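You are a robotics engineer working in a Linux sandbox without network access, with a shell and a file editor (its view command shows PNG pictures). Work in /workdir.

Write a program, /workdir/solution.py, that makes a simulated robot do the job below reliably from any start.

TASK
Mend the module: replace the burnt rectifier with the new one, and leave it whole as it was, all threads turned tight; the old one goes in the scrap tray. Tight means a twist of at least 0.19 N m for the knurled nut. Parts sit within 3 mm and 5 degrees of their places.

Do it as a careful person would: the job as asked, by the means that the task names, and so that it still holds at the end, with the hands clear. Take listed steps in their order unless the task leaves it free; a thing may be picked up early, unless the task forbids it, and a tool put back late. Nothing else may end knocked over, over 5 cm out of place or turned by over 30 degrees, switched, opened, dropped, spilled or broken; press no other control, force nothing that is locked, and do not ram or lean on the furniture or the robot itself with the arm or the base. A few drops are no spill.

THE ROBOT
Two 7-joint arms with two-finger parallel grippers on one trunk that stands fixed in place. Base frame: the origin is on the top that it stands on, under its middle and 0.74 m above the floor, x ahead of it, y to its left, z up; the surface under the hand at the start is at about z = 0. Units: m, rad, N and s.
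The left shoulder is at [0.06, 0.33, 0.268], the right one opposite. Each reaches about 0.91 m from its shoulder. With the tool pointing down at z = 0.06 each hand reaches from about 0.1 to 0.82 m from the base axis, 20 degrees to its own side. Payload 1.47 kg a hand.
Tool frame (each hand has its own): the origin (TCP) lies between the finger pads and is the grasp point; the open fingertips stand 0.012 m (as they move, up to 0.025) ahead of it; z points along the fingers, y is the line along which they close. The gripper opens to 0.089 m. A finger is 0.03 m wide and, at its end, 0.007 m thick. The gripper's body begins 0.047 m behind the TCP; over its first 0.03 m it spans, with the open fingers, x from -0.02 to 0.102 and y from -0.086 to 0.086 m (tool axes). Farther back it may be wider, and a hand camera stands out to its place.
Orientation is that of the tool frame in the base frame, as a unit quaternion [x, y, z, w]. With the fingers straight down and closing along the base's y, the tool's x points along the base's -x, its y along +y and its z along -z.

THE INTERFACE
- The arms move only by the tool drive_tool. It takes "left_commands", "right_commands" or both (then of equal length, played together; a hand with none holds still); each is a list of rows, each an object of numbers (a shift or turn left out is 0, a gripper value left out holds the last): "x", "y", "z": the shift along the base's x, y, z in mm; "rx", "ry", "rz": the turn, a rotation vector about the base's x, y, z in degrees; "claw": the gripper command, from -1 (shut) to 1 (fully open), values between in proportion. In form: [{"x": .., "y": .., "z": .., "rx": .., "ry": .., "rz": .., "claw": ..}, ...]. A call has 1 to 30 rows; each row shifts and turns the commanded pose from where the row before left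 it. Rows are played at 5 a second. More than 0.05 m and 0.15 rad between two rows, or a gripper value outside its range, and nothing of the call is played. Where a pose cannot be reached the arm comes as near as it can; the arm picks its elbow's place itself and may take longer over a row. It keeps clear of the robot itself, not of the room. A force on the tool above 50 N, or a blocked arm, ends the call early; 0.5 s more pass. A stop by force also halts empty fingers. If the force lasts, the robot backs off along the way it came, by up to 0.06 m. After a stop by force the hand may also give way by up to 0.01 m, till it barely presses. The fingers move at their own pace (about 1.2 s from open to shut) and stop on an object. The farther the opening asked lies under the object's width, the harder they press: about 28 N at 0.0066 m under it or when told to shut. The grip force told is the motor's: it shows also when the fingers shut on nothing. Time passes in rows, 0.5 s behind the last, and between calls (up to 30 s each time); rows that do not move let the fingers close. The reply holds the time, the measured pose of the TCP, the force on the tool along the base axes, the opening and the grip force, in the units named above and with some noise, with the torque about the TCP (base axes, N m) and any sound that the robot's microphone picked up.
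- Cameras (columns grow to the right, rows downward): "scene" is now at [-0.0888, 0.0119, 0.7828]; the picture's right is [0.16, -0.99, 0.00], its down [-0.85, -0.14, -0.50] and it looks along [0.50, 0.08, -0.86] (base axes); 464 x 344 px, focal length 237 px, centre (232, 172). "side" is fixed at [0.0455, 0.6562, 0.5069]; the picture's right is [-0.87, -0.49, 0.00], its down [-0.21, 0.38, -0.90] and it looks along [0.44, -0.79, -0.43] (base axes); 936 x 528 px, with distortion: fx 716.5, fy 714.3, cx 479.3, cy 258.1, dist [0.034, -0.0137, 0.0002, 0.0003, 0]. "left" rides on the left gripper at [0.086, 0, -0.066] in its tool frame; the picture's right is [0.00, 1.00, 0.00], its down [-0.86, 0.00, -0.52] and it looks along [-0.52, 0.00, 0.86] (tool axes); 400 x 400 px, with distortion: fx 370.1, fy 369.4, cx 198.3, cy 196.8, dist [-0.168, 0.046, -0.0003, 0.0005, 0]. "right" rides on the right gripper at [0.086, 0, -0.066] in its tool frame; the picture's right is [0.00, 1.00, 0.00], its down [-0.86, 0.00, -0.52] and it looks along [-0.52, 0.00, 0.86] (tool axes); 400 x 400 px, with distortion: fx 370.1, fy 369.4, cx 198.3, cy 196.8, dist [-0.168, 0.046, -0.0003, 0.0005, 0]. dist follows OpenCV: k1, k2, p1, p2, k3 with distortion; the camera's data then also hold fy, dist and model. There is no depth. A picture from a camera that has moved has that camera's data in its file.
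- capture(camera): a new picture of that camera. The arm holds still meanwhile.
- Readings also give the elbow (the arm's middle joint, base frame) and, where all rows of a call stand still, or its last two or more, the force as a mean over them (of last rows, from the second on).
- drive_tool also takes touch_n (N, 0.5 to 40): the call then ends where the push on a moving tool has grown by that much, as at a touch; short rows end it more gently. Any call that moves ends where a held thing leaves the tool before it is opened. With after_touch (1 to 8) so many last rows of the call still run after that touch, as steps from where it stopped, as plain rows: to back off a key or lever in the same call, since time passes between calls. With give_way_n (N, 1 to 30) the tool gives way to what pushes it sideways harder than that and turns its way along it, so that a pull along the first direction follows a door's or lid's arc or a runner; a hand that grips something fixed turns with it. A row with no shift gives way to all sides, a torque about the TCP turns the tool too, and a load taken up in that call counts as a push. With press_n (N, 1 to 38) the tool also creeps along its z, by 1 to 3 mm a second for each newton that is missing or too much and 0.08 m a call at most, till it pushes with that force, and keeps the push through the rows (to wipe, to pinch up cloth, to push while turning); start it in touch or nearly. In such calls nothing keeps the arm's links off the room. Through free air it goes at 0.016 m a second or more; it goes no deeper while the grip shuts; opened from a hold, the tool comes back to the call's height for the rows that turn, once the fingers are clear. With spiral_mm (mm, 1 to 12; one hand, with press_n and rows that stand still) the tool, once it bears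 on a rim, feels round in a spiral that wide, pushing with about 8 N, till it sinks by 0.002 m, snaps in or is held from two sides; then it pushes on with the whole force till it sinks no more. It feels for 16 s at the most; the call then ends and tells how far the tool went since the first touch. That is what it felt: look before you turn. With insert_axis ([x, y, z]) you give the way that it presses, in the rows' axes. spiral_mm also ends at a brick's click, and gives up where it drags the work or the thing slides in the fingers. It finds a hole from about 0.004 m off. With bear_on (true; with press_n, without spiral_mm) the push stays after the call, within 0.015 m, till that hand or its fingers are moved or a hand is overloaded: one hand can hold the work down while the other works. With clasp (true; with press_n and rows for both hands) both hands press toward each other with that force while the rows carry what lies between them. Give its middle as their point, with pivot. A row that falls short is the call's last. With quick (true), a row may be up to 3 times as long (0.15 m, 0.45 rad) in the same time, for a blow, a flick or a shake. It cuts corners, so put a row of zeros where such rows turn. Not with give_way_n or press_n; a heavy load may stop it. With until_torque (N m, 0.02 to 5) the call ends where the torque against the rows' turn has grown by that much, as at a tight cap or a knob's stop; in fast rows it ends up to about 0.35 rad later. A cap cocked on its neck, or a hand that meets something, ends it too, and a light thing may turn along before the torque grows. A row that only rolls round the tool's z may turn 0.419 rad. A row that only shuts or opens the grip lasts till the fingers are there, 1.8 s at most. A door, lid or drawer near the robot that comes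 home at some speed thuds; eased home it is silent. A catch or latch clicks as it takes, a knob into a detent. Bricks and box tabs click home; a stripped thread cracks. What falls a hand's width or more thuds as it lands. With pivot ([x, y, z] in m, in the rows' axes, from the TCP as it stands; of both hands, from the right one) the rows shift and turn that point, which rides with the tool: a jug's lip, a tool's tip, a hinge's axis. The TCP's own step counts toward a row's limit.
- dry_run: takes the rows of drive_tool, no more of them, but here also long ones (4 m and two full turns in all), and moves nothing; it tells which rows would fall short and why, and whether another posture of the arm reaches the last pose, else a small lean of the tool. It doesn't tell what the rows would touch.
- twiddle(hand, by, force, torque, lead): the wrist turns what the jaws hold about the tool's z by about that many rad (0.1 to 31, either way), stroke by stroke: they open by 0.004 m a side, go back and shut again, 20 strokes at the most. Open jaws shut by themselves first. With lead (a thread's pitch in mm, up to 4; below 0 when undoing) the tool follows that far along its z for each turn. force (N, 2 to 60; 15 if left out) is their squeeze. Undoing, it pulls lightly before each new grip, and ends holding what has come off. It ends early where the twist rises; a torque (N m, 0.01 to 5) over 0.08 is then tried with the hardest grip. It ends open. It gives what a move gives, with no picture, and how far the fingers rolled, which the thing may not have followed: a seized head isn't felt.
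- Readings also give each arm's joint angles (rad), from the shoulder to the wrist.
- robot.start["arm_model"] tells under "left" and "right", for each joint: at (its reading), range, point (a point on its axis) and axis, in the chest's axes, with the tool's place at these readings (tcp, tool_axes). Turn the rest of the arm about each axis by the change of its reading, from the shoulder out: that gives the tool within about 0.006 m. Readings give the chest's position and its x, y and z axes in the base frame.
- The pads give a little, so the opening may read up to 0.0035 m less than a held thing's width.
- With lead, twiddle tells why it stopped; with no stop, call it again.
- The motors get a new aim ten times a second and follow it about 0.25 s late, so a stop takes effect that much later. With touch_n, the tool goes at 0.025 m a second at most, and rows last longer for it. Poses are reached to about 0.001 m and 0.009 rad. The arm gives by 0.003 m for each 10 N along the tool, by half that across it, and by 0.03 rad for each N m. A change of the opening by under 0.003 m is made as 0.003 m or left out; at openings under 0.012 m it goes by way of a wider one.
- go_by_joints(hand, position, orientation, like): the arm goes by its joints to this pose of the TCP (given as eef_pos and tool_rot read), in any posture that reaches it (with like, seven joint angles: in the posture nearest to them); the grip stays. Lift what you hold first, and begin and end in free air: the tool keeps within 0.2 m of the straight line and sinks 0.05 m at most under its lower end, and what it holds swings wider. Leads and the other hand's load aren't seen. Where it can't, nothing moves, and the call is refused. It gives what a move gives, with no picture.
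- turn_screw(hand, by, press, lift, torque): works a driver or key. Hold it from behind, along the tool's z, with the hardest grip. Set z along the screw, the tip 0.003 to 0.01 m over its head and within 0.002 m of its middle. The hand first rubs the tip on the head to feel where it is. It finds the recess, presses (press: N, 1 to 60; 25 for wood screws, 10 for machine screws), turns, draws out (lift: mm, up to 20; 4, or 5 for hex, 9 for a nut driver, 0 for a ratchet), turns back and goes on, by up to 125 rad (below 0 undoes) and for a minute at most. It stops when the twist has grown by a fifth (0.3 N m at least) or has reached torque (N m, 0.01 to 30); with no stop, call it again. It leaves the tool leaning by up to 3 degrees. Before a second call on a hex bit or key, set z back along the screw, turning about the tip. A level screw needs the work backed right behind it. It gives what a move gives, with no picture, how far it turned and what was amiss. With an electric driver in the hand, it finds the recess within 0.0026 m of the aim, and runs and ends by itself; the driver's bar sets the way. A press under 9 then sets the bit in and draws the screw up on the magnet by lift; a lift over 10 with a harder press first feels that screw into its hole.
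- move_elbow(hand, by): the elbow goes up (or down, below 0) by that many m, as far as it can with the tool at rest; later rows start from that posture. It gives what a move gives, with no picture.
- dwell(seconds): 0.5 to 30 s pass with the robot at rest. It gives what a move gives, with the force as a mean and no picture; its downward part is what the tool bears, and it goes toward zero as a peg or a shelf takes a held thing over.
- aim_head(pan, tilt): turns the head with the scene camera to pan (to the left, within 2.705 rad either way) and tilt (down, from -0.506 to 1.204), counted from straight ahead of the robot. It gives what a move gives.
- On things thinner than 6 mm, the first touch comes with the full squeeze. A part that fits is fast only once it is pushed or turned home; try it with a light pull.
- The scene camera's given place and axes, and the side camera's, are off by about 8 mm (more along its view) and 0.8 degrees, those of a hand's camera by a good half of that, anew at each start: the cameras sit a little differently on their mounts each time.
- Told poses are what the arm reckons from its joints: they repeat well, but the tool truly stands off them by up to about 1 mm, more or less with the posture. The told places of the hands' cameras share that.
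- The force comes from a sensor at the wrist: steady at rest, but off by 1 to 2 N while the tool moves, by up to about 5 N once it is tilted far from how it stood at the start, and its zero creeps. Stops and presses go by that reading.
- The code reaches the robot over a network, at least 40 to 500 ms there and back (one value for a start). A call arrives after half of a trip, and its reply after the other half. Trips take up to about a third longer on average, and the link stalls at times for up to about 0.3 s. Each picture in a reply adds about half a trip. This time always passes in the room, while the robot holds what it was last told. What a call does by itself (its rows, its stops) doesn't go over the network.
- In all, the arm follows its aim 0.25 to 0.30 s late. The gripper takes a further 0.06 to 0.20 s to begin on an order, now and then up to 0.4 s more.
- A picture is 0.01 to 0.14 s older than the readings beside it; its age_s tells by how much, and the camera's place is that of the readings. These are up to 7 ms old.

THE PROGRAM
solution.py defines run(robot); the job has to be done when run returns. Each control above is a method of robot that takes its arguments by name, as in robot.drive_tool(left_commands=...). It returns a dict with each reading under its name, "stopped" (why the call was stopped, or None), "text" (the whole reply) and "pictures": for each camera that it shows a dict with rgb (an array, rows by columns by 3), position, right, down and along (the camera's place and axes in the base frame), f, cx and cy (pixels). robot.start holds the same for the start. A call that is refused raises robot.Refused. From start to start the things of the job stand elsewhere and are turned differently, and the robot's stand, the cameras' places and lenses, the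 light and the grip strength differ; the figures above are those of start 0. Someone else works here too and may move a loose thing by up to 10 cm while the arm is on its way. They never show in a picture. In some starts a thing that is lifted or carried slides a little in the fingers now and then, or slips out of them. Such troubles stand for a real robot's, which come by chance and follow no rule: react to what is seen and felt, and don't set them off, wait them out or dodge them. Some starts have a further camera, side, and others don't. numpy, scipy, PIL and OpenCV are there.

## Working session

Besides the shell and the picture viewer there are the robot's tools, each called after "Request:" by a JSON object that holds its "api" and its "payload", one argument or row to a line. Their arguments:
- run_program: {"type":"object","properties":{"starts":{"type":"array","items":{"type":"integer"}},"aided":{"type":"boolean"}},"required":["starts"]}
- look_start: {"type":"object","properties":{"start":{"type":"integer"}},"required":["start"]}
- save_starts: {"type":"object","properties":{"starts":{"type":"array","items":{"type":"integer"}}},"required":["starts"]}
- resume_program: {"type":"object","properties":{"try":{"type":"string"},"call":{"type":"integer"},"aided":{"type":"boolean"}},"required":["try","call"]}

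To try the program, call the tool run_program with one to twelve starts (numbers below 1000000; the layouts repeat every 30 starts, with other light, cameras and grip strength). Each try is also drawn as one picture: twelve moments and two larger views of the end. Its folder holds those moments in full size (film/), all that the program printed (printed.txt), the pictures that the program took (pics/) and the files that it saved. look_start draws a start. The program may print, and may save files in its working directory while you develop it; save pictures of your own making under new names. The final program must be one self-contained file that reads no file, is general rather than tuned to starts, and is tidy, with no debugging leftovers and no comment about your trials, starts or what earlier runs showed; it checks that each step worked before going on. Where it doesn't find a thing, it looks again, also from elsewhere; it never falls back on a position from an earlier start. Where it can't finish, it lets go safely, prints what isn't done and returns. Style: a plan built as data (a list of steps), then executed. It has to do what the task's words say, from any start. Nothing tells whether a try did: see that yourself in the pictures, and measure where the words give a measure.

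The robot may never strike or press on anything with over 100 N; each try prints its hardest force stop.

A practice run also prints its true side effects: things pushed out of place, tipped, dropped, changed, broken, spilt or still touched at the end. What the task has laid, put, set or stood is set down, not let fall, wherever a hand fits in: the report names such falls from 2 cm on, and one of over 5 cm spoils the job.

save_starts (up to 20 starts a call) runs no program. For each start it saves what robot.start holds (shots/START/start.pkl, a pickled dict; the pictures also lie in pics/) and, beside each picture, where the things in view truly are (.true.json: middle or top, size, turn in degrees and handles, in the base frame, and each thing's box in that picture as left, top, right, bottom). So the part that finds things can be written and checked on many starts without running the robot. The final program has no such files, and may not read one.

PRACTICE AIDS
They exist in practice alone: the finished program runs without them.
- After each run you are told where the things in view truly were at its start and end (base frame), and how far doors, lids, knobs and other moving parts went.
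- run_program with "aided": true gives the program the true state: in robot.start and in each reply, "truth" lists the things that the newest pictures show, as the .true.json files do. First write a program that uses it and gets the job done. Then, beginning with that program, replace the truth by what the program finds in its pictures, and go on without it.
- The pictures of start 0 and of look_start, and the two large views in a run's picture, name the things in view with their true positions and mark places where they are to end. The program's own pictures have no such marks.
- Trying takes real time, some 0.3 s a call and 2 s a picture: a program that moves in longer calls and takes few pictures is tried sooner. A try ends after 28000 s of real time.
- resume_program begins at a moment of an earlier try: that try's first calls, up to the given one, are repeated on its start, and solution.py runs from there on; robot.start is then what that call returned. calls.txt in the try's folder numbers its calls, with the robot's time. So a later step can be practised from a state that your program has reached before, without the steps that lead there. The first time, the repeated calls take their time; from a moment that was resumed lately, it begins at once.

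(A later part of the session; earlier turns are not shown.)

```bash
cd /workdir && cat src/i_*.py
```

```text
# ------------------------------------------------------------------ the job

ASIDE, IN_TRAY, FITTED = "aside", "in the tray", "fitted"
HOVER = pose(z=-45)  # from a grip back along the fingers, to where the camera sees the part
EMPTY = 4.0  # under this opening the fingers hold nothing
SNUG, FIRM = 0.3, 0.4  # N m; the task asks for 0.19, and the reading is noisy in a hard grip

# The tool's poses in a part's frame, with the part's widths there and the openings to come with.
Grips = namedtuple("Grips", "poses widths openings costs")
# One of those grips, and the pose in which it is to put the part.
Move = namedtuple("Move", "grip width opening goal target")


@cache
def grips_of(name):
    """All ways to take a part."""
    rows = []
    for rank, pinch in enumerate(PARTS[name].pinches):
        for yaw, lean, aside, depth, gap in product(
                pinch.yaws, range(-180, 180, 10), range(-pinch.leeway, pinch.leeway + 1, 6),
                (1.0, 0.4), (7.0, 3.5)):
            tips = depth * pinch.depth - reach_of_tips(pinch.width)
            cost = 10 * (rank > 0) + (aside / 5) ** 2 + 4 * (1 - depth) + (7 - gap) / 2
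            rows.append([*pinch.point, 0, 0, yaw, 0, 0, 0, 0, lean, 0, aside, 0, tips, 0, 0, 0,
                         pinch.width, pinch.width + 2 * gap, cost])
    rows = np.array(rows)
    frames = poses(rows[:, :6]) @ DOWN @ poses(rows[:, 6:12]) @ poses(rows[:, 12:18])
    return Grips(frames, *rows[:, 18:].T)


def lowest(tools, width):
    """For each pose of the tool, the height of the hand's lowest corner."""
    return (tools[:, 2, :3] @ hand_shape(round(width)).corners.T).min(axis=1) + tools[:, 2, 3]


class Job:
    """The actions that the plan is made of. Each one starts from whatever state it meets."""

    def __init__(self, robot):
        self.robot = robot
        self.arm = Arm(robot, "right")
        self.bench = self.hand = None

    # ---- finding the work

    def park_left_arm(self):
        left = Arm(self.robot, "left")
        left.move(pose(270, 430, 330, rz=-20) @ DOWN)

    def station_guesses(self):
        """Likely poses of the station, from the head's camera turned ever further aside."""
        places = plan_grid(np.array([380.0, 0.0]), 320, 20)
        points = np.column_stack([places, np.full(len(places), PALLET_HEIGHT)])
        frames = np.array([pose(*p, rz=yaw) for p in points for yaw in range(0, 360, 10)])
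        for pan in (0.0, 0.5, -0.5):
            self.robot.aim_head(pan=pan, tilt=1.15)
            view = View(self.robot.capture(camera="scene")["pictures"]["scene"])
            pixels = view.project(points)
            view.balance(pixels[view.shows(pixels)])
            view.expect([(TABLE, HERE)])
            guesses = [anneal([view], Free(STATION, guess, (15, 15, 0, 0, 0, 6)), count=1500)[0]
                       for guess in strongest([view], STATION, frames, 3, 100, 400)]
            if guesses:
                yield guesses[weigh([view], STATION, np.array(guesses))[0].argmax()]

    def find_module(self):
        for station in self.station_guesses():
            self.bench = Bench(station)
            self.hand = Hand(self.arm, self.bench)
            if self.measure_module():
                return
        raise Trouble("the module is nowhere to be seen")

    def assume_whole(self, station):
        self.bench.station = self.bench.sink = station
        self.bench.where = {name: self.bench.seat(name)
                            for name in (OLD_NAME, BOARD_NAME, NUT_NAME)}

    def measure_module(self):
        """Look at the module from all sides. That gives its pose, and also how the camera
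        sits on the hand. Tells whether the module was there."""
        bench, hand = self.bench, self.hand
        module = (NEST, SINK, OLD_NAME, BOARD_NAME, NUT_NAME)
        self.assume_whole(bench.station)
        first = hand.look_at(carry(bench.sink, [0, 0, 55]), 260, range(90, 136, 15))
        if first is None:
            return False
        first.expect(bench.things(*module), slack=8)
        frames = np.array([placed_at(pose(rz=turn) @ bench.station, [*place, PALLET_HEIGHT])
                           for place in plan_grid(bench.station[:3, 3], 70, 6)
                           for turn in range(-12, 13, 4)])
        found = strongest([first], MODULE, frames, 1, 0, 400)
        if not found:
            return False
        self.assume_whole(found[0])
        middle = carry(bench.sink, [0, 0, 55])
        views = [first] + [hand.look_at(middle, 180, [twist, 0.8 * twist], pitch)
                           for twist, pitch in ((135, 0), (45, 20), (-45, 0), (-135, -10))]
        views = [view for view in views if view is not None]
        for view in views:
            view.expect(bench.things(*module), slack=4)
        rough = Free(MODULE, bench.station, (5, 5, 0, 0, 0, 3))
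        station, mount = anneal(views, rough, MOUNT_SPREAD, rounds=15)
        self.assume_whole(station)
        for view in views:
            view.camera = view.camera @ mount
        slight = (1, 1, 0.3, 0, 0, 1)
        fit = fit_edges(views, bench.things(NEST, SINK, BOARD_NAME, NUT_NAME),
                        [Free(NEST, station, slight), Free(SINK, station, slight),
                         Free(BOARD, bench.where[BOARD_NAME], (1, 1, 0.3, 0, 0, 3)),
                         Free(NUT, bench.where[NUT_NAME], (1, 1, 0.3, 0, 0, 0))],
                        (8, 5, 3, 2, 2), MOUNT_SPREAD)
        hand.mount = mount @ fit.correction
        bench.station, bench.sink, bench.where[BOARD_NAME], bench.where[NUT_NAME] = fit.poses
        bench.where[OLD_NAME] = bench.seat(OLD_NAME)
        return len(views) >= 4 and min(fit.support) > 0.3

    def find(self, name):
        """Make sure that a part is either held or known to lie somewhere."""
        if name not in self.bench.where and not self.holds(name):
            self.hand.locate(name)

    def holds(self, name):
        return self.hand.load is not None and self.hand.load.name == name

    # ---- choosing how to move a part

    def targets(self, name, goal):
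        """Groups of poses in which a part may be put, each with its goal and its costs: first
        for the goal itself, then for a stop on the pallet, as upright as can be."""
        part, bench = PARTS[name], self.bench

        def lying(stops, places):
            turns = np.array([pose(rz=yaw) @ stop for stop in stops for yaw in range(0, 360, 20)])
            if name in bench.loose():  # a stop is to offer new grips
                turns = [t for t in turns if length(turn_between(bench.where[name], t)) > 40]
            return [(frame, rank) for rank, place in enumerate(places)
                    for frame in resting(part.shape, np.array(turns), place[None])]

        if goal == FITTED and name == NUT_NAME:
            yield goal, [(bench.seat(name) @ pose(z=NUT_TRAVEL, rz=yaw), 0)
                         for yaw in range(0, 360, 30)]
        elif goal == FITTED:
            below = bench.where[NEW_NAME] if name == BOARD_NAME else bench.sink
            yield goal, [(pose(*bench.seat(name)[:3, 3], rz=heading(below)), 0)]
        elif goal == IN_TRAY:
            for stops in part.stops:
                yield goal, lying(stops, carry(bench.where[TRAY_NAME], [[0, 0, 4]]))
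        for stops in part.stops:
            yield ASIDE, lying(stops, bench.free_places(name))

    def has_room(self, name, tool, width, opening):
        """Can the hand come along its fingers to a pose and close there, touching only the part?"""
        things = self.bench.things(name)
        stages = [(0, width, 1.2), (0, opening, 1.2), (4, opening, 2.2), (15, opening, 2.2),
                  (30, opening, 2.2), (45, opening, 4)]
        return all(clearance(things, carry(tool @ pose(z=-back), hand_points(round(gap)))) > least
                   for back, gap, least in stages)

    def strain(self, tools):
        """How awkward poses of the tool are; infinite where they will not do at all."""
        lean, twist = tilt(tools @ DOWN), np.abs(self.arm.twist(tools))
        slant = np.degrees(np.arcsin(np.minimum(np.abs(tools[:, 2, 1]), 1)))
        crowding = np.maximum(320 - room_from_robot(tools @ [0, 0, -WRIST, 1]), 0)
        cost = (lean / 15 + (lean / 40) ** 3 + lean * crowding / 1000
                + slant / 6 + (twist / 130) ** 4)
        return np.where((lean < 68) & (slant < 50) & (twist < 155), cost, np.inf)

    def can_visit(self, tool):
        """Can the arm bring the hand along its fingers to a pose, and get away again?"""
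        return self.arm.reaches(tool @ HOVER, tool, tool @ HOVER, raised(tool @ HOVER, 40))

    def choose(self, name, goal):
        """The easiest grip and target that have room and are in reach; None if there are none."""
        self.hand.mind_elbow()
        arm, load = self.arm, self.hand.load
        if load:
            grips = Grips(inverse(load.pose)[None], *np.array([[arm.opening], [arm.opening], [0]]))
            takes, costs = arm.tool[None], grips.costs
        else:
            grips = grips_of(name)
            takes = self.bench.where[name] @ grips.poses
            costs = grips.costs + self.strain(takes)
        usable = np.flatnonzero(np.isfinite(costs))

        @cache
        def can_take(g):
            if load:
                return True
            width, opening = grips.widths[g], grips.openings[g]
            own = carry(grips.poses[g], fingers(round(opening)).hull_points)
            return (PARTS[name].shape.distance(own).min() > 1.2
                    and self.has_room(name, takes[g], width, opening)
                    and self.can_visit(takes[g]))

        for stage, targets in self.targets(name, goal):
            options = []
            for target, cost in targets:
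                puts = target @ grips.poses[usable]
                total = (costs[usable] + cost + self.strain(puts) + 10 * np.abs(puts[:, 2, 1])
                         + np.abs(arm.twist(puts) - arm.twist(takes[usable])) / 120)
                good = np.isfinite(total) & (lowest(puts, 30) > PALLET_HEIGHT + 1)
                if stage == FITTED:
                    good &= ((tilt(puts @ DOWN) < (12 if load else 3))
                             & (length(puts[:, :2, 3] - target[:2, 3]) < 9))
                options += [(t, g, target) for t, g in zip(total[good], usable[good])]
            options.sort(key=lambda option: option[0])
            for _, g, target in islice((o for o in options if can_take(o[1])), 400):
                put, width = target @ grips.poses[g], grips.widths[g]
                if self.has_room(name, put, width, width + 8) and self.can_visit(put):
                    return Move(grips.poses[g], width, grips.openings[g], stage, target)
        return None

    # ---- moving a part

    def straddle(self, name, grip, opening):
        """Bring the open fingers round a part, after a last look that it is still there."""
        self.hand.travel(self.bench.where[name] @ grip @ HOVER, opening)
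        if not self.hand.confirm(name):
            raise Trouble(f"the {name} had moved")
        tool = self.bench.where[name] @ grip
        self.arm.move(tool @ pose(z=-32), within=0.8)
        if self.arm.feel(tool, 5, shift=3):
            self.arm.move(self.arm.tool @ HOVER)
            self.bench.lose(name)
            raise Trouble(f"the fingers met something on their way to the {name}")

    def take(self, name, move):
        self.straddle(name, move.grip, move.opening)
        self.arm.set_opening(0)
        if abs(self.arm.opening - move.width) > 4:
            self.back_off(move.opening)
            self.bench.lose(name)
            raise Trouble(f"the fingers did not close on the {name} as they should")
        self.pick_up(name, move.grip)

    def pick_up(self, name, grip):
        self.hand.load = Load(name, inverse(grip))
        del self.bench.where[name]

    def back_off(self, opening):
        """Open the fingers and draw them back along themselves."""
        self.arm.set_opening(opening)
        self.arm.move(self.arm.tool @ HOVER, shift=10)

    def check_load(self):
        """Measure how the load sits in the fingers now."""
        view = self.hand.look()
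        self.check_grip()
        name, held = self.hand.load
        tool, known = self.arm.tool, self.hand.things(name)
        view.expect(known)
        plumb = pose(rz=heading(tool @ DOWN))
        part = PARTS[name]._replace(twins=())
        seen = recognise([view], known, part, [tool @ held], IN_FINGERS, plumb)
        if not convincing(seen, bar=0.35):  # the fingers already tell that it is there
            self.let_go()
            raise Trouble(f"the {name} did not sit in the fingers as it should")
        self.hand.load = Load(name, inverse(tool) @ seen.pose)

    def tool_for(self, target):
        return target @ inverse(self.hand.load.pose)

    def set_down(self, move):
        name = self.hand.load.name
        self.hand.travel(raised(self.tool_for(move.target), 34))
        self.check_load()
        if move.goal == IN_TRAY and not self.hand.confirm(TRAY_NAME):
            raise Trouble("the tray had moved")
        tool = self.tool_for(move.target)
        if not self.has_room(name, raised(tool, 4), move.width, move.width + 8):
            raise Trouble(f"the {name} sits too badly in the fingers to be set down")
        if not self.can_visit(tool):
            raise Trouble(f"the arm is too cramped to set the {name} down")
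        self.arm.move(raised(tool, 30))
        if not self.arm.feel(raised(tool, 5), 4, shift=4):
            self.arm.feel(raised(tool, -4), 3, shift=1)
        self.release(move.target[2, 3])

    def set_on_stud(self, move):
        name, bench, arm = self.hand.load.name, self.bench, self.arm
        to_top = carry(bench.sink, [0, 0, STUD_TOP])[2] - move.target[2, 3]
        self.hand.travel(raised(self.tool_for(move.target), to_top + 12))
        self.check_load()
        tool = self.tool_for(move.target)
        roomy = self.has_room(name, raised(tool, 2.5), move.width, move.width + 8)
        if tilt(tool @ DOWN) > 12 or not roomy:
            raise Trouble(f"the {name} sits too badly in the fingers to be fitted")
        arm.move(raised(tool, to_top + 4), within=0.4)
        arm.feel(raised(tool, -2), 4)
        for width in (2, 2, 3.5):
            self.check_grip()
            if arm.tool[2, 3] < tool[2, 3] + 1.5:
                break
            arm.press(8, width)
        if arm.tool[2, 3] > tool[2, 3] + to_top - 2.5:
            raise Trouble(f"the {name} did not go over the stud")
        self.release()

    def release(self, height=None):
        """Open the fingers, draw back, and see where the load has come to stand."""
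        self.check_grip()
        name, held = self.hand.load
        frame = self.arm.tool @ held
        if height is not None:
            frame[2, 3] = height
        self.hand.load, self.bench.where[name] = None, frame
        self.back_off(self.arm.opening + 9)
        self.hand.confirm(name)

    def check_grip(self):
        if self.arm.opening < EMPTY:
            raise Trouble("the fingers are empty")

    def let_go(self):
        """Set the load down on a free place by touch alone, however it sits in the fingers."""
        name = self.hand.load.name
        place = self.bench.free_places(name)[0]
        twist = np.clip(self.arm.twist(self.arm.aim), -135, 135)
        tool = self.arm.upright_at(place + [0, 0, reach_of_tips(self.arm.opening)], twist)
        self.hand.travel(raised(tool, 2 * PARTS[name].shape.radius))
        self.arm.feel(tool, 4, shift=2)
        self.hand.load, self.bench.last_seen[name] = None, place
        self.back_off(self.arm.opening + 20)

    def slide_out(self, name):
        """Lay the shut fingers on a part that is hemmed in, and draw it into the open."""
        arm, way, middle = self.arm, self.bench.way_out(name), self.bench.middle(name)
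        points = carry(self.bench.where[name], PARTS[name].shape.hull_points)
        along = np.degrees(np.arctan2(way[1], way[0]))
        options = []
        for place, turn in product(plan_grid(middle, 36, 4), range(0, 360, 90)):
            tool = pose(*place, rz=along + turn) @ DOWN
            x, y, _ = carry(inverse(tool), points).T
            under = points[(np.abs(x) < 13) & (np.abs(y) < 5)]
            if len(under) > 20 and abs(arm.twist(tool)) < 150:
                touch = under[under[:, 2].argmax()]
                cost = (length((touch - middle)[:2]) + length(place - touch[:2]) / 2
                        + turn % 180 / 15)
                options.append((cost, raised(tool, touch[2] + reach_of_tips(0))))
        for _, tool in sorted(options, key=lambda option: option[0]):
            ends = tool, pose(*way) @ tool
            if all(self.has_room(name, end, 0, 0) for end in ends) and arm.reaches(*ends):
                self.hand.travel(raised(tool, 15), 0)
                arm.feel(raised(tool, -4), 3, shift=1)
                arm.drive(arm.rows(arm.path(*ends, shift=2)), press_n=4)
                arm.aim = arm.tool
                arm.move(arm.tool @ HOVER, shift=10)
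                break
        self.bench.lose(name)

    def bring(self, name, goal):
        """Move a part to its goal, by way of the pallet if no one grip serves for that."""
        arrived = {ASIDE: self.bench.is_aside, IN_TRAY: self.bench.is_in_tray,
                   FITTED: self.bench.is_fitted}[goal]
        for _ in range(5):
            self.find(name)
            if goal == IN_TRAY:
                self.find(TRAY_NAME)
            if not self.holds(name) and arrived(name):
                return
            move = self.choose(name, goal)
            if move is None:
                if self.holds(name):
                    self.let_go()
                else:
                    self.slide_out(name)
                raise Trouble(f"no grip on the {name} had room")
            if not self.holds(name):
                self.take(name, move)
            if move.goal == FITTED:
                self.set_on_stud(move)
            else:
                self.set_down(move)
        raise Trouble(f"the {name} does not stay {goal}")

    # ---- the nut's thread

    def turn_nut(self, **options):
        """One spell of strokes from a fresh grip; tells why it stopped, if it did."""
        pinch, nut = HEAD_PINCH, self.bench.where[NUT_NAME]
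        height = pinch.point[2] - pinch.depth + reach_of_tips(pinch.width)
        grip = inverse(nut) @ self.arm.upright_at(nut[:3, 3] + [0, 0, height], 0)
        self.straddle(NUT_NAME, grip, pinch.width + 12)
        stopped = self.arm.call("twiddle", **options)
        if "come off" in stopped:
            self.pick_up(NUT_NAME, grip)
        else:
            self.back_off(pinch.width + 12)
        return stopped

    def undo_nut(self):
        for _ in range(8):
            self.find(NUT_NAME)
            if self.holds(NUT_NAME) or not self.bench.is_fitted(NUT_NAME):
                return
            self.turn_nut(by=-31, force=30, lead=-NUT_PITCH)
        raise Trouble("the nut has not come off")

    def tighten_nut(self):
        """Run the nut down until the twist rises, then prove that from a fresh grip."""
        def twist_rises(by, torque):
            stopped = self.turn_nut(by=by, force=20, lead=NUT_PITCH, torque=torque)
            return "rose to the torque" in stopped

        for _ in range(6):
            self.bring(NUT_NAME, FITTED)
            if twist_rises(31, SNUG) and (twist_rises(1.5, FIRM) or twist_rises(1.0, SNUG)):
                self.hand.confirm(NUT_NAME)
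                height = self.bench.height_on_stud(NUT_NAME)
                if height is None or height > 2.2:
                    raise Trouble("the nut is tight but not down")
                return
        raise Trouble("the nut does not get tight")

    # ---- checks and the end

    def look_again(self, name):
        """Bring what is known of a part up to date."""
        self.find(name)
        if not self.holds(name) and self.hand.look_at(self.bench.middle(name), 180):
            self.hand.confirm(name)

    def check_fitted(self, name):
        self.look_again(name)
        if not self.bench.is_fitted(name):
            raise Trouble(f"the {name} is not in its place")

    def check_scrapped(self, name):
        self.look_again(TRAY_NAME)
        self.look_again(name)
        self.bring(name, IN_TRAY)

    def withdraw(self):
        """Leave the hand empty and well above the work."""
        if self.hand is None:
            return
        if self.hand.load:
            self.let_go()
        self.hand.travel(self.arm.upright_at(REST, 90), FULL_OPENING)

    def recover(self):
        """After a trouble: free the arm if it fell short, and if the load has slipped out,
        see where it and its neighbours lie."""
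        if self.hand is None:
            return
        if self.arm.cramped:
            self.hand.work_free()
        if self.hand.load is None:
            return
        self.arm.set_opening(0)
        if self.arm.opening < EMPTY:
            name, held = self.hand.load
            print(f"The {name} slipped out of the fingers.")
            self.hand.load, self.bench.last_seen[name] = None, (self.arm.tool @ held)[:3, 3]
            self.arm.move(raised(self.arm.tool, 50))
            for other in self.bench.loose():
                self.look_again(other)


# otherwise: steps to go on with, in place of the rest, if a step cannot be done.
Step = namedtuple("Step", "words action arguments otherwise", defaults=((), None))

PREPARE = [
    Step("move the left arm out of the way", Job.park_left_arm),
    Step("find the module", Job.find_module),
    Step("find the scrap tray", Job.find, (TRAY_NAME,)),
    Step("find the new rectifier", Job.find, (NEW_NAME,)),
]
OPEN = [
    Step("undo the nut", Job.undo_nut),
    Step("set the nut aside", Job.bring, (NUT_NAME, ASIDE)),
    Step("set the link board aside", Job.bring, (BOARD_NAME, ASIDE)),
]
SCRAP = Step("put the burnt rectifier in the scrap tray", Job.bring, (OLD_NAME, IN_TRAY))
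CLOSE = [
    Step("fit the new rectifier, red corner to red dot", Job.bring, (NEW_NAME, FITTED)),
    Step("fit the link board", Job.bring, (BOARD_NAME, FITTED)),
    Step("set the nut on the stud", Job.bring, (NUT_NAME, FITTED)),
    Step("tighten the nut", Job.tighten_nut),
    Step("check that the link board sits square", Job.check_fitted, (BOARD_NAME,)),
    Step("check that the burnt rectifier is in the tray", Job.check_scrapped, (OLD_NAME,)),
]
REWORK = OPEN + [Step("look at the new rectifier again", Job.look_again, (NEW_NAME,))] + CLOSE
PLAN = PREPARE + OPEN + [SCRAP] + [step._replace(otherwise=REWORK) for step in CLOSE]
RECOVER = Step("recover", Job.recover)
LEAVE = Step("take the hand clear", Job.withdraw)
ATTEMPTS = 10


def carry_out(job, step):
    """Do a step, trying again after each trouble; tells whether it was done."""
    for _ in range(ATTEMPTS):
        if attempt(job, step):
            return True
        attempt(job, RECOVER)
    return False


def attempt(job, step):
    try:
        step.action(job, *step.arguments)
        return True
    except Exception as trouble:  # whatever went wrong, the run must still end safely
        print(f"Trying to {step.words}: {trouble}.")
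        return False


def run(robot):
    job, remaining = Job(robot), PLAN
    while remaining:
        if carry_out(job, remaining[0]):
            remaining = remaining[1:]
        elif remaining[0].otherwise:
            remaining = remaining[0].otherwise
        else:
            break
    if not carry_out(job, LEAVE):
        remaining = remaining + [LEAVE]
    if remaining:
        print("Not done: " + "; ".join(step.words for step in remaining))
    else:
        print("The module is mended.")
```

```bash
cd /workdir && cat src/d_*.py src/e_*.py src/f_*.py; cat tools/hook.py; cat tools/st.sh
```

```text
# -------------------------------------------------------- finding by colour

# A thing whose pose is to be found. The spread says how far it may be off, as shifts
# along and turns about the given axes, through the thing's middle.
Free = namedtuple("Free", "shape pose spread axes", defaults=(np.eye(4),))
FIXED = (0,) * 6


def moved(free, steps):
    """The poses of a free thing after steps that are counted in its spread."""
    pivot = placed_at(free.axes, carry(free.pose, free.shape.centre))
    return pivot @ poses(steps * np.array(free.spread)) @ inverse(pivot) @ free.pose


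def weigh(views, shape, frames, count=None, corrections=np.eye(4)):
    """For each pose: the evidence summed over the pixels that the shape would cover,
    and their number. Only count points of its skin are used."""
    points, materials = shape.skin.points[:count], shape.skin.colours[:count]
    share = len(shape.skin.points) / len(points)
    total, area = np.zeros(len(frames)), np.zeros(len(frames))
    for view in views:
        local = inverse(view.camera @ corrections) @ frames
        turns, shifts = local[:, :3, :3], local[:, :3, 3]
        seen = points @ turns.transpose(0, 2, 1) + shifts[:, None]
        toward_eye = -np.einsum("nij,ni->nj", turns, turns @ shape.centre + shifts)
        pixels = view.pixels_of(seen)
        row, column = view.index(pixels)
        weight = (shape.exposure[(toward_eye @ DIRECTIONS.T).argmax(axis=1), :count] * share
                  * (view.focal[0] / np.maximum(seen[..., 2], 30)) ** 2
                  * (view.shows(pixels) & (length(seen) < view.depth[row, column] + 3)))
        total += (weight * view.evidence[row, column, materials]).sum(axis=1)
        area += weight.sum(axis=1)
    return total, area


def anneal(views, free, mount_spread=FIXED, rounds=12, count=600):
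    """Climb to the pose, and the camera's place on its mount, with the most evidence."""
    rng = np.random.default_rng(0)
    mean, scatter = np.zeros(12), np.eye(12)
    for _ in range(rounds):
        steps = np.clip(rng.multivariate_normal(mean, scatter, 160), -3, 3)
        total, _ = weigh(views, free.shape, moved(free, steps[:, :6]), count,
                         poses(steps[:, 6:] * mount_spread))
        best = steps[np.argsort(10 * length(steps) ** 2 - total)[:20]]
        scatter = 0.4 * scatter + 0.6 * (best - mean).T @ (best - mean) / len(best)
        mean = best.mean(axis=0)
    return moved(free, mean[None, :6])[0], pose(*(mean[6:] * mount_spread))


def strongest(views, shape, frames, keep, apart, count=150):
    """The best few of the poses, each farther than apart from the others at some corner."""
    total = np.concatenate([weigh(views, shape, frames[i:i + 2000], count)[0]
                            for i in range(0, len(frames), 2000)])
    marks = shape.centre + 0.5 * shape.radius * np.eye(3)
    spots = marks @ frames[:, :3, :3].transpose(0, 2, 1) + frames[:, None, :3, 3]
    chosen = []
    while len(chosen) < keep and total.max() > 0:
        best = total.argmax()
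        chosen.append(frames[best])
        total[length(spots - spots[best]).max(axis=1) < apart] = -np.inf
    return chosen


def plan_grid(centre, reach, step):
    """Places on the table, within reach of a centre."""
    line = np.arange(-reach, reach + 1, step)
    offsets = np.array(list(product(line, line)), float)
    return centre[:2] + offsets[length(offsets) <= reach]


def surface(things, places):
    """The highest points of the things over places on the table."""
    origins = np.column_stack([places, np.full(len(places), 1000.0)])
    depth, _ = cast(things, origins, np.tile([0.0, 0.0, -1.0], (len(places), 1)))
    return np.column_stack([places, np.maximum(1000.0 - depth, 0.0)])


def resting(shape, turns, points):
    """Poses of the shape in each of the turns, lying with its middle over each point."""
    frames = np.tile(turns, (len(points), 1, 1, 1))
    middles = turns[:, :3, :3] @ shape.centre
    middles[:, 2] = (turns[:, 2, :3] @ shape.corners.T).min(axis=1)
    frames[:, :, :3, 3] = points[:, None] - middles
    return frames.reshape(-1, 4, 4)


def novel_spots(views, known, shape, places, count):
    """Points of the bench, best first, at which the shape's colours show unexpectedly."""
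    points = surface(known, places)
    materials = np.unique(shape.skin.colours)
    novelty = np.zeros(len(points))
    for view in views:
        pixels = view.project(points + [0, 0, shape.centre[2]])
        size = 0.4 * shape.radius * view.focal[0] / np.median(length(points - view.camera[:3, 3]))
        surprise = np.maximum(view.evidence[..., materials].max(axis=2), 0)
        novelty += cv2.GaussianBlur(surprise, (0, 0), size)[view.index(pixels)] * view.shows(pixels)
    spots = []
    while len(spots) < count and novelty.max() > 0.5:
        spots.append(points[novelty.argmax()])
        novelty[length(points - spots[-1]) < 1.2 * shape.radius] = 0
    return spots


def tumbled(views, shape, frame, keep):
    """Rough poses, best first, with the shape turned any way near where a pose has it."""
    ups = sphere_points(100)
    leans = unit(np.cross([0, 0, 1], ups)) * np.degrees(np.arccos(ups[:, 2:]))
    turns = np.array([pose(0, 0, 0, *lean) @ pose(rz=yaw) @ pose(*-shape.centre)
                      for lean in leans for yaw in range(0, 360, 20)])
    shifts = carry(frame, shape.centre) + np.array(list(product((-5, 0, 5), repeat=3)))
    frames = np.concatenate([pose(*shift) @ turns for shift in shifts])
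    return strongest(views, shape, frames, keep, 0.45 * shape.radius)


def prospect(views, known, shape, rests, spot, keep):
    """Rough poses, best first, in which the shape may lie near a spot."""
    points = surface(known, plan_grid(spot, 0.6 * shape.radius, 0.15 * shape.radius))
    turns = np.array([pose(rz=yaw) @ rest for rest in rests for yaw in range(0, 360, 15)])
    return strongest(views, shape, resting(shape, turns, points), keep, 0.45 * shape.radius)


# --------------------------------------------------------- fitting by edges

Fit = namedtuple("Fit", "poses correction support")
# outline: whether a point parts two different materials, so that it ought to show.
Match = namedtuple("Match", "points pixels normals merit outline")


def visible_edges(view, shape, frame, things):
    """The shape's edge points in sight: in its own frame, as pixels, and their normals."""
    edges, eye = shape.edges, carry(inverse(frame), view.camera[:3, 3])
    front_a = np.einsum("ij,ij->i", edges.normals_a, eye - edges.points) > 0
    front_b = np.einsum("ij,ij->i", edges.normals_b, eye - edges.points) > 0
    keep = np.where(edges.smooth, front_a != front_b, front_a | front_b)
    points, tangents = edges.points[keep], edges.tangents[keep]
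    pixels = view.project(carry(frame, points))
    along = view.project(carry(frame, points + 0.1 * tangents)) - pixels
    offset = carry(frame, points) - view.camera[:3, 3]
    depth, _ = cast(things + view.hand, view.camera[:3, 3], unit(offset))
    keep = (view.shows(pixels, 6) & (depth > length(offset) - 0.5) & (length(along) > 0.03)
            & (offset @ view.camera[:3, 2] > 20))
    return points[keep], pixels[keep], unit(along[keep])[:, ::-1] * [1, -1]


def match_edges(view, shape, frame, things, search):
    """Find the picture's edge near each of the model's edge points."""
    points, pixels, normals = visible_edges(view, shape, frame, things)
    if not len(points):
        return Match(points, pixels, normals, np.zeros(0), np.zeros(0, bool))
    step, side = 0.5, 4
    count = int(search / step) + side
    offsets = np.arange(-count, count + 1) * step
    line = pixels[:, None] + offsets[:, None] * normals[:, None]
    tangents = (normals[:, ::-1] * [1, -1])[:, None]
    profile = sum(sample(view.rgb, line + shift * tangents) for shift in (-1, 0, 1)) / 3
    slope = np.zeros(profile.shape[:2])
    slope[:, 2:-2] = length(profile[:, 4:] - profile[:, :-4])
    inner = np.arange(side, 2 * count + 1 - side)
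    peak = (slope[:, inner] >= slope[:, inner - 1]) & (slope[:, inner] > slope[:, inner + 1])
    faint = 0.115 * (view.pallet_colour.mean() + PEDESTAL)
    merit = peak * slope[:, inner] ** 2 / (slope[:, inner] ** 2 + faint ** 2)
    expected = []
    for sign in (-1, 1):
        _, colour = view.trace(things, pixels + sign * side * step * normals)
        match = view.agreement(colour[:, None], line[:, inner + sign * side])
        merit = merit * np.where(colour[:, None] == UNKNOWN, 0.7, 1 / (1 + np.exp(-1.0 - match)))
        expected.append(colour)
    by_finger, alike = (expected[0] == FINGER) | (expected[1] == FINGER), expected[0] == expected[1]
    merit[by_finger] = 0
    merit[alike] *= 0.4
    choice = (merit * slope[:, inner] ** 0.3
              * np.exp(-0.5 * (offsets[inner] / search) ** 2)).argmax(axis=1)
    rows, best = np.arange(len(points)), inner[choice]
    before, at, after = slope[rows, best - 1], slope[rows, best], slope[rows, best + 1]
    shift = offsets[best] + step * np.clip(
        0.5 * (after - before) / np.maximum(2 * at - before - after, 1e-6), -1, 1)
    return Match(points, pixels + shift[:, None] * normals, normals, merit[rows, choice],
                 ~by_finger & ~alike)


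def fit_edges(views, known, free, searches=(5, 3, 2, 2), mount_spread=FIXED):
    """Move the free things, and if allowed the camera on its mount, onto the edges seen.

    The support tells for each free thing what share of its outline was found.
    """
    sway = 0.25 if len(views) > 1 else 0.0  # how far the arm's own reckoning errs per view
    spread = np.concatenate([np.ravel([f.spread for f in free]), mount_spread,
                             np.tile([sway] * 3 + [0] * 3, len(views))])
    active = np.flatnonzero(spread)
    pivots = [placed_at(f.axes, carry(f.pose, f.shape.centre)) for f in free]
    cameras = [view.camera for view in views]

    def unpack(state):
        vector = np.zeros(len(spread))
        vector[active] = state * spread[active]
        moves = poses(vector.reshape(-1, 6))
        frames = [p @ m @ inverse(p) @ f.pose for p, m, f in zip(pivots, moves, free)]
        correction = moves[len(free)]
        return frames, correction, [m @ c @ correction
                                    for m, c in zip(moves[len(free) + 1:], cameras)]

    def misses(state, matches):
        frames, _, eyes = unpack(state)
        return np.concatenate([
            np.einsum("ij,ij->i", match.normals, views[v].pixels_of(
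                carry(inverse(eyes[v]) @ frames[t], match.points)) - match.pixels)
            for v, t, match in matches])

    state = np.zeros(len(active))
    for search in searches:
        frames, _, eyes = unpack(state)
        things = known + [(f.shape, frame) for f, frame in zip(free, frames)]
        for view, eye in zip(views, eyes):
            view.camera = eye
        matches = [(v, t, match_edges(view, free[t].shape, frames[t], things, search))
                   for v, view in enumerate(views) for t in range(len(free))]
        merit = np.concatenate([match.merit for _, _, match in matches])
        miss = misses(state, matches)
        jacobian = np.column_stack([(misses(state + 1e-3 * e, matches) - miss) / 1e-3
                                    for e in np.eye(len(active))])
        change = np.zeros(len(active))
        for scale in np.geomspace(search / 2, 0.4, 8):
            weight = merit / (1 + ((miss + jacobian @ change) / scale) ** 2)
            stiffness = jacobian.T @ (weight[:, None] * jacobian) + np.eye(len(active))
            change = np.linalg.solve(stiffness, -jacobian.T @ (weight * miss) - state)
        state = state + change
    frames, correction, _ = unpack(state)
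    for view, camera in zip(views, cameras):
        view.camera = camera
    found = (merit > 0.15) & (np.abs(miss + jacobian @ change) < 1.0)
    owner = np.concatenate([np.where(match.outline, t, -1) for _, t, match in matches])
    return Fit(frames, correction,
               [found[owner == t].sum() / ((owner == t).sum() + 10) for t in range(len(free))])


# --------------------------------------------------- the parts and the bench

NUT_NAME, BOARD_NAME, TRAY_NAME = "knurled nut", "link board", "scrap tray"
OLD_NAME, NEW_NAME = "burnt rectifier", "new rectifier"

# Where the fingers can take a part: the point between the two faces, the width across them,
# how far the tips reach past that point, how far the fingers may stand aside, and the turns
# of the hand that fit those faces.
Pinch = namedtuple("Pinch", "point width depth leeway yaws")
# rests: the ways a part can lie on a flat top.
# stops: groups of turns in which it may be set down, the most upright first; from a slanting
#     one it sinks into the rest before it.
# twins: turns about its axis after which it looks nearly the same.
# pinches: the best first.
# seat: its place on the heat sink.
Part = namedtuple("Part", "shape rests stops twins pinches seat")


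def tipped(tilts, step):
    """For each tilt, the turns that lay a part over toward its sides, a step apart."""
    return [[pose(rx=angle) @ pose(rz=side) for side in range(0, 360 if angle % 180 else 1, step)]
            for angle in tilts]


BLOCK_RESTS, BLOCK_STOPS = sum(tipped((0, 90, 180), 90), []), tipped((0, 40, 90, 180), 90)
BLOCK_PINCHES = [Pinch((0, 0, 5.5), 28.6, 3.0, 18, range(0, 360, 90))]
HEAD_PINCH = Pinch((0, 0, 21.5), 26.2, 3.0, 12, range(0, 360, 15))
BOARD_PINCHES = [Pinch((0, 0, 8), 66.0, 4.5, 18, (90, 270))] + [
    Pinch((x, 0, z), width, 3.0, 12, yaws) for x in (-27.5, 27.5)
    for z, width, yaws in ((8, 24.0, (0, 180)), (8, 11.0, (90, 270)), (0, 42.0, (0, 180)))]
PARTS = {
    NUT_NAME: Part(NUT, sum(tipped((0, 67, 90, 180), 360), []), tipped((0, 67, 90, 115, 180), 45),
                   (), [HEAD_PINCH], NUT_SEAT),
    BOARD_NAME: Part(BOARD, [HERE, pose(rx=180)], tipped((0, 30, 60, 70, 180), 90),
                     (180,), BOARD_PINCHES, BOARD_SEAT),
    OLD_NAME: Part(OLD, BLOCK_RESTS, BLOCK_STOPS, (), BLOCK_PINCHES, RECTIFIER_SEAT),
    NEW_NAME: Part(NEW, BLOCK_RESTS, BLOCK_STOPS, (90, 180, 270), BLOCK_PINCHES, RECTIFIER_SEAT),
    TRAY_NAME: Part(SCRAP_TRAY, [HERE], [], (90, 180, 270), [], None),
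}
NUT_PITCH, NUT_TRAVEL = 0.8, 5.5  # the thread's lead, and how far it draws the nut down


def room_from_robot(places):
    """How far places on the table are from the robot's mast and arm bases."""
    return np.min([length(places[:, :2] - post) for post in (0.0, *SHOULDER.values())], axis=0)


class Trouble(Exception):
    """Something did not go as it should."""


class Bench:
    """What is known of where the things are."""

    def __init__(self, station):
        self.station = self.sink = station
        self.where = {}
        self.last_seen = {}

    def things(self, *without):
        """The (shape, pose) of all that is known to stand on the bench."""
        fixed = [(TABLE, HERE), (SLAB, self.station), (LEAFLET, self.station),
                 (NEST, self.station), (SINK, self.sink)]
        loose = [(PARTS[name].shape, frame) for name, frame in self.where.items()]
        left_out = [PARTS[w].shape if w in PARTS else w for w in without]
        return [thing for thing in fixed + loose if thing[0] not in left_out]

    def lose(self, name):
        """Forget a part's pose, so that it is looked for anew."""
        self.last_seen[name] = self.middle(name)
        del self.where[name]

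    def seat(self, name):
        return self.sink @ PARTS[name].seat

    def middle(self, name):
        return carry(self.where[name], PARTS[name].shape.centre)

    def height_on_stud(self, name):
        """How far a part on the stud is above its seat; None if it is elsewhere."""
        if PARTS[name].seat is None:
            return None
        off = inverse(self.seat(name)) @ self.where[name]
        on_stud = length(off[:2, 3]) < 2.5 and tilt(off) < 8
        return off[2, 3] if on_stud else None

    def is_fitted(self, name):
        height = self.height_on_stud(name)
        if name == NUT_NAME:
            return height is not None and height < NUT_TRAVEL + 2.5
        turn = heading(inverse(self.sink) @ self.where[name])
        return height is not None and height < 2.2 and abs(turn) < 3.8

    def is_in_tray(self, name):
        x, y, z = carry(inverse(self.where[TRAY_NAME]), self.middle(name))
        return abs(x) < 36 and abs(y) < 31 and z < 24

    def is_aside(self, name):
        """Does the part stand upright, off the module and with room around it?"""
        frame = self.where[name]
        room = clearance(self.things(name, TABLE, SLAB), carry(frame, PARTS[name].shape.corners))
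        return tilt(frame) < 5 and room > 12

    def loose(self):
        """The names of the parts that lie about, off the stud."""
        return [name for name in self.where
                if PARTS[name].pinches and self.height_on_stud(name) is None]

    def way_out(self, name):
        """The level shift that would give a part the most room."""
        things = self.things(name, TABLE, SLAB)
        points = carry(self.where[name], PARTS[name].shape.hull_points)
        now = min(clearance(things, points), 1.0)

        def gain(way):
            rooms = np.array([clearance(things, points + share * way) for share in (0.15, 0.5, 1)])
            return np.where(rooms > now - 1, rooms, 20 * (rooms - now)).sum()

        return max((carry(pose(rz=angle), [far, 0, 0])
                    for far in (20, 40) for angle in range(0, 360, 15)), key=gain)

    def free_places(self, name, count=3):
        """Free places on the pallet for a part: near the module, in easy reach, and so that
        no part has to be carried over another."""
        margin = PARTS[name].shape.radius + 25
        local = np.array([(x, y, 0.0)
                          for x in np.arange(PALLET_X[0] + margin, PALLET_X[1] - margin, 10)
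                          for y in np.arange(PALLET_Y[0] + margin, 60, 10)])
        places = carry(self.station, local)
        cost = (length(local) + 1.5 * np.maximum(220 - room_from_robot(places), 0)
                + 1.5 * np.maximum(260 - length(places[:, :2] - SHOULDER["right"]), 0))
        for other in self.loose():
            if other == name:
                cost[length(places - self.middle(name)) < 45] = np.inf
            else:
                toward = unit(carry(inverse(self.station), self.middle(other)))
                cost += 300 * np.maximum(unit(local) @ toward - 0.7, 0)
        for shape, frame in self.things(name, TABLE, SLAB):
            cost[shape.distance(carry(inverse(frame), places + [0, 0, 12])) < margin + 10] = np.inf
        chosen = []
        while len(chosen) < count and np.isfinite(cost.min()):
            chosen.append(places[cost.argmin()])
            cost[length(places - chosen[-1]) < 60] = np.inf
        return np.array(chosen)




# ---- development hooks
import pickle as _pk, time as _time
_LOG=open('log.txt','w',buffering=1); _N=[0]; _TRUTH={}; _JOB=[None]
def _log(*a): _LOG.write(' '.join(map(str,a))+'\n')
def _p(f): return '(%.1f %.1f %.1f y%.1f t%.1f)'%(*f[:3,3],heading(f),tilt(f))
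def _truth(reply):
    for t in reply.get('truth') or []:
        if 'centre' in t: _TRUTH[t['name']]=t
_NAMES={id(p.shape):n for n,p in PARTS.items()}
def _wrap(cls,name,after):
    old=getattr(cls,name) if cls else globals()[name]
    def new(*a,**k):
        r=old(*a,**k); after(r,*a,**k); return r
    if cls: setattr(cls,name,new)
    else: globals()[name]=new
def _after_rec(r,views,known,part,guesses,spread,axes=None):
    n=_NAMES[id(part.shape)]; t=_TRUTH.get(n)
    if r is None: _log('   rec',n,None); return
    e='' if t is None else 'err %s yaw %.0f tilt %d'%(np.round(carry(r.pose,[0,0,t['size'][2]*500])-1000*np.array(t['centre']),1),wrapped(heading(r.pose)-t['yaw']),t['tilt'])
    _log('   rec',n,[v.n for v in views],_p(r.pose),'q%.2f s%.2f l%.0f'%(r.quality,r.support,r.lead),e,'' if axes is None else 'inhand d%.1f'%(r.pose[2,3]-guesses[0][2,3]))
    _pk.dump(dict(name=n,views=[v.n for v in views],known=[(_SH[id(s)],f) for s,f in known],guesses=guesses,spread=spread,axes=axes,result=tuple(r),truth=t),open('rec%03d_%d.pkl'%(views[-1].n,len(guesses)),'wb'))
_SH={id(v):k for k,v in list(globals().items()) if isinstance(v,Shape)}
_wrap(None,'recognise',_after_rec)
def _after_look(v,hand):
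    v.n=_N[0]; _N[0]+=1
    _pk.dump(dict(pic=_LAST[0],mount=hand.mount,tool=hand.arm.tool,opening=hand.arm.opening,ref=v.pallet_colour,things=[(_SH[id(s)],f) for s,f in hand.things()],truth=dict(_TRUTH)),open('v%03d.pkl'%v.n,'wb'))
_wrap(Hand,'look',_after_look)
_wrap(Job,'choose',lambda r,j,n,g:_log(' choose',n,g,None if r is None else 'grip '+_p(r.grip@DOWN)+' open %.0f target '%r.opening+_p(r.target)))
_wrap(Job,'measure_module',lambda r,j:_log(' module',r,_p(j.bench.sink),'mount',np.round(j.hand.mount[:3,3],1)))
_LAST=[None]; _CALLS=[0]
class _Robot:
    def __init__(s,r): s.r=r; s.start=r.start; s.Refused=r.Refused
    def __getattr__(s,n):
        f=getattr(s.r,n)
        def g(**k):
            r=f(**k); _truth(r); _CALLS[0]+=1
            if n=='capture': _LAST[0]=list(r['pictures'].values())[0]
            elif n=='dry_run':
                if 'every row' not in r['text']: _log('   dry',r['text'][:150].replace('\n',' '))
            elif n=='go_by_joints': _log('  #%d'%_CALLS[0],'square',_Q[0],'->',np.round(np.degrees(r['right_joint angles'])).astype(int),'t%.0f'%r['clock'],r['stopped'] or '')
            elif n!='aim_head' and (r['stopped'] or len(k)>1):
                _log('  #%d'%_CALLS[0],n,{a:b for a,b in k.items() if 'commands' not in a and a not in('hand','insert_axis')},'t%.0f'%r['clock'],np.round(1000*np.array(r['right_eef_pos']),1),'F',r['right_force'],'w%.1f'%(1000*r['right_gripper_width']),r.get('fingers rolled',''),(r['stopped'] or '')[:70])
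            if 'heard' in r.get('text',''): _log('   HEARD',r['text'][r['text'].index('heard'):][:40].split('\n')[0])
            if 'right_elbow' in r: _ELB.append(r['right_elbow']+[abs(r['right_joint angles'][2])*57.3]); _Q[0]=np.round(np.degrees(r['right_joint angles'])).astype(int)
            return r
        return g
_ELB=[]; _Q=[0]
_carry_out=carry_out
def carry_out(job,step):
    _log('==',step.words,'call',_CALLS[0],'cpu %.0f'%_time.process_time()); return _carry_out(job,step)
_print=print
def print(*a,**k):
    _print(*a,**k)
    if not k: _print('!!',*a,file=_LOG)
_run=run
def run(robot):
    _truth(robot.start)
    try: _run(_Robot(robot))
    finally: _log('elbow',np.min(_ELB,0),np.max(_ELB,0),'pics',_N[0],'calls',_CALLS[0])
_move=Arm.move
def _move2(self,*t,**k):
    a=self.aim; q=np.round(self.joints)
    try: _move(self,*t,**k)
    except Trouble as e:
        if 'short' in str(e): _log('   SHORT from',_p(a@DOWN),q,'to',[_p(x@DOWN) for x in t],'at',_p(self.tool@DOWN),np.round(self.joints),self.reply['text'][:400].replace('\n',' | '))
        raise
Arm.move=_move2
#!/bin/bash
# st.sh runprefix : compact stress summary
for d in /workdir/runs/$1_start*; do echo "#### $d"; grep -E '^(DROP|RESULT|!!|harness| SLIDE|== (fit|tigh|take))' $d/log.txt | grep -v 'slipped out' | sed 's/Trying to [^:]*: //' | cut -c1-110 | uniq -c | awk '{n=$1; $1=""; printf "%s%s%s", (n>1? n"x":""), $0, ($2=="RESULT"? "\n":" |")}'; echo; done
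```

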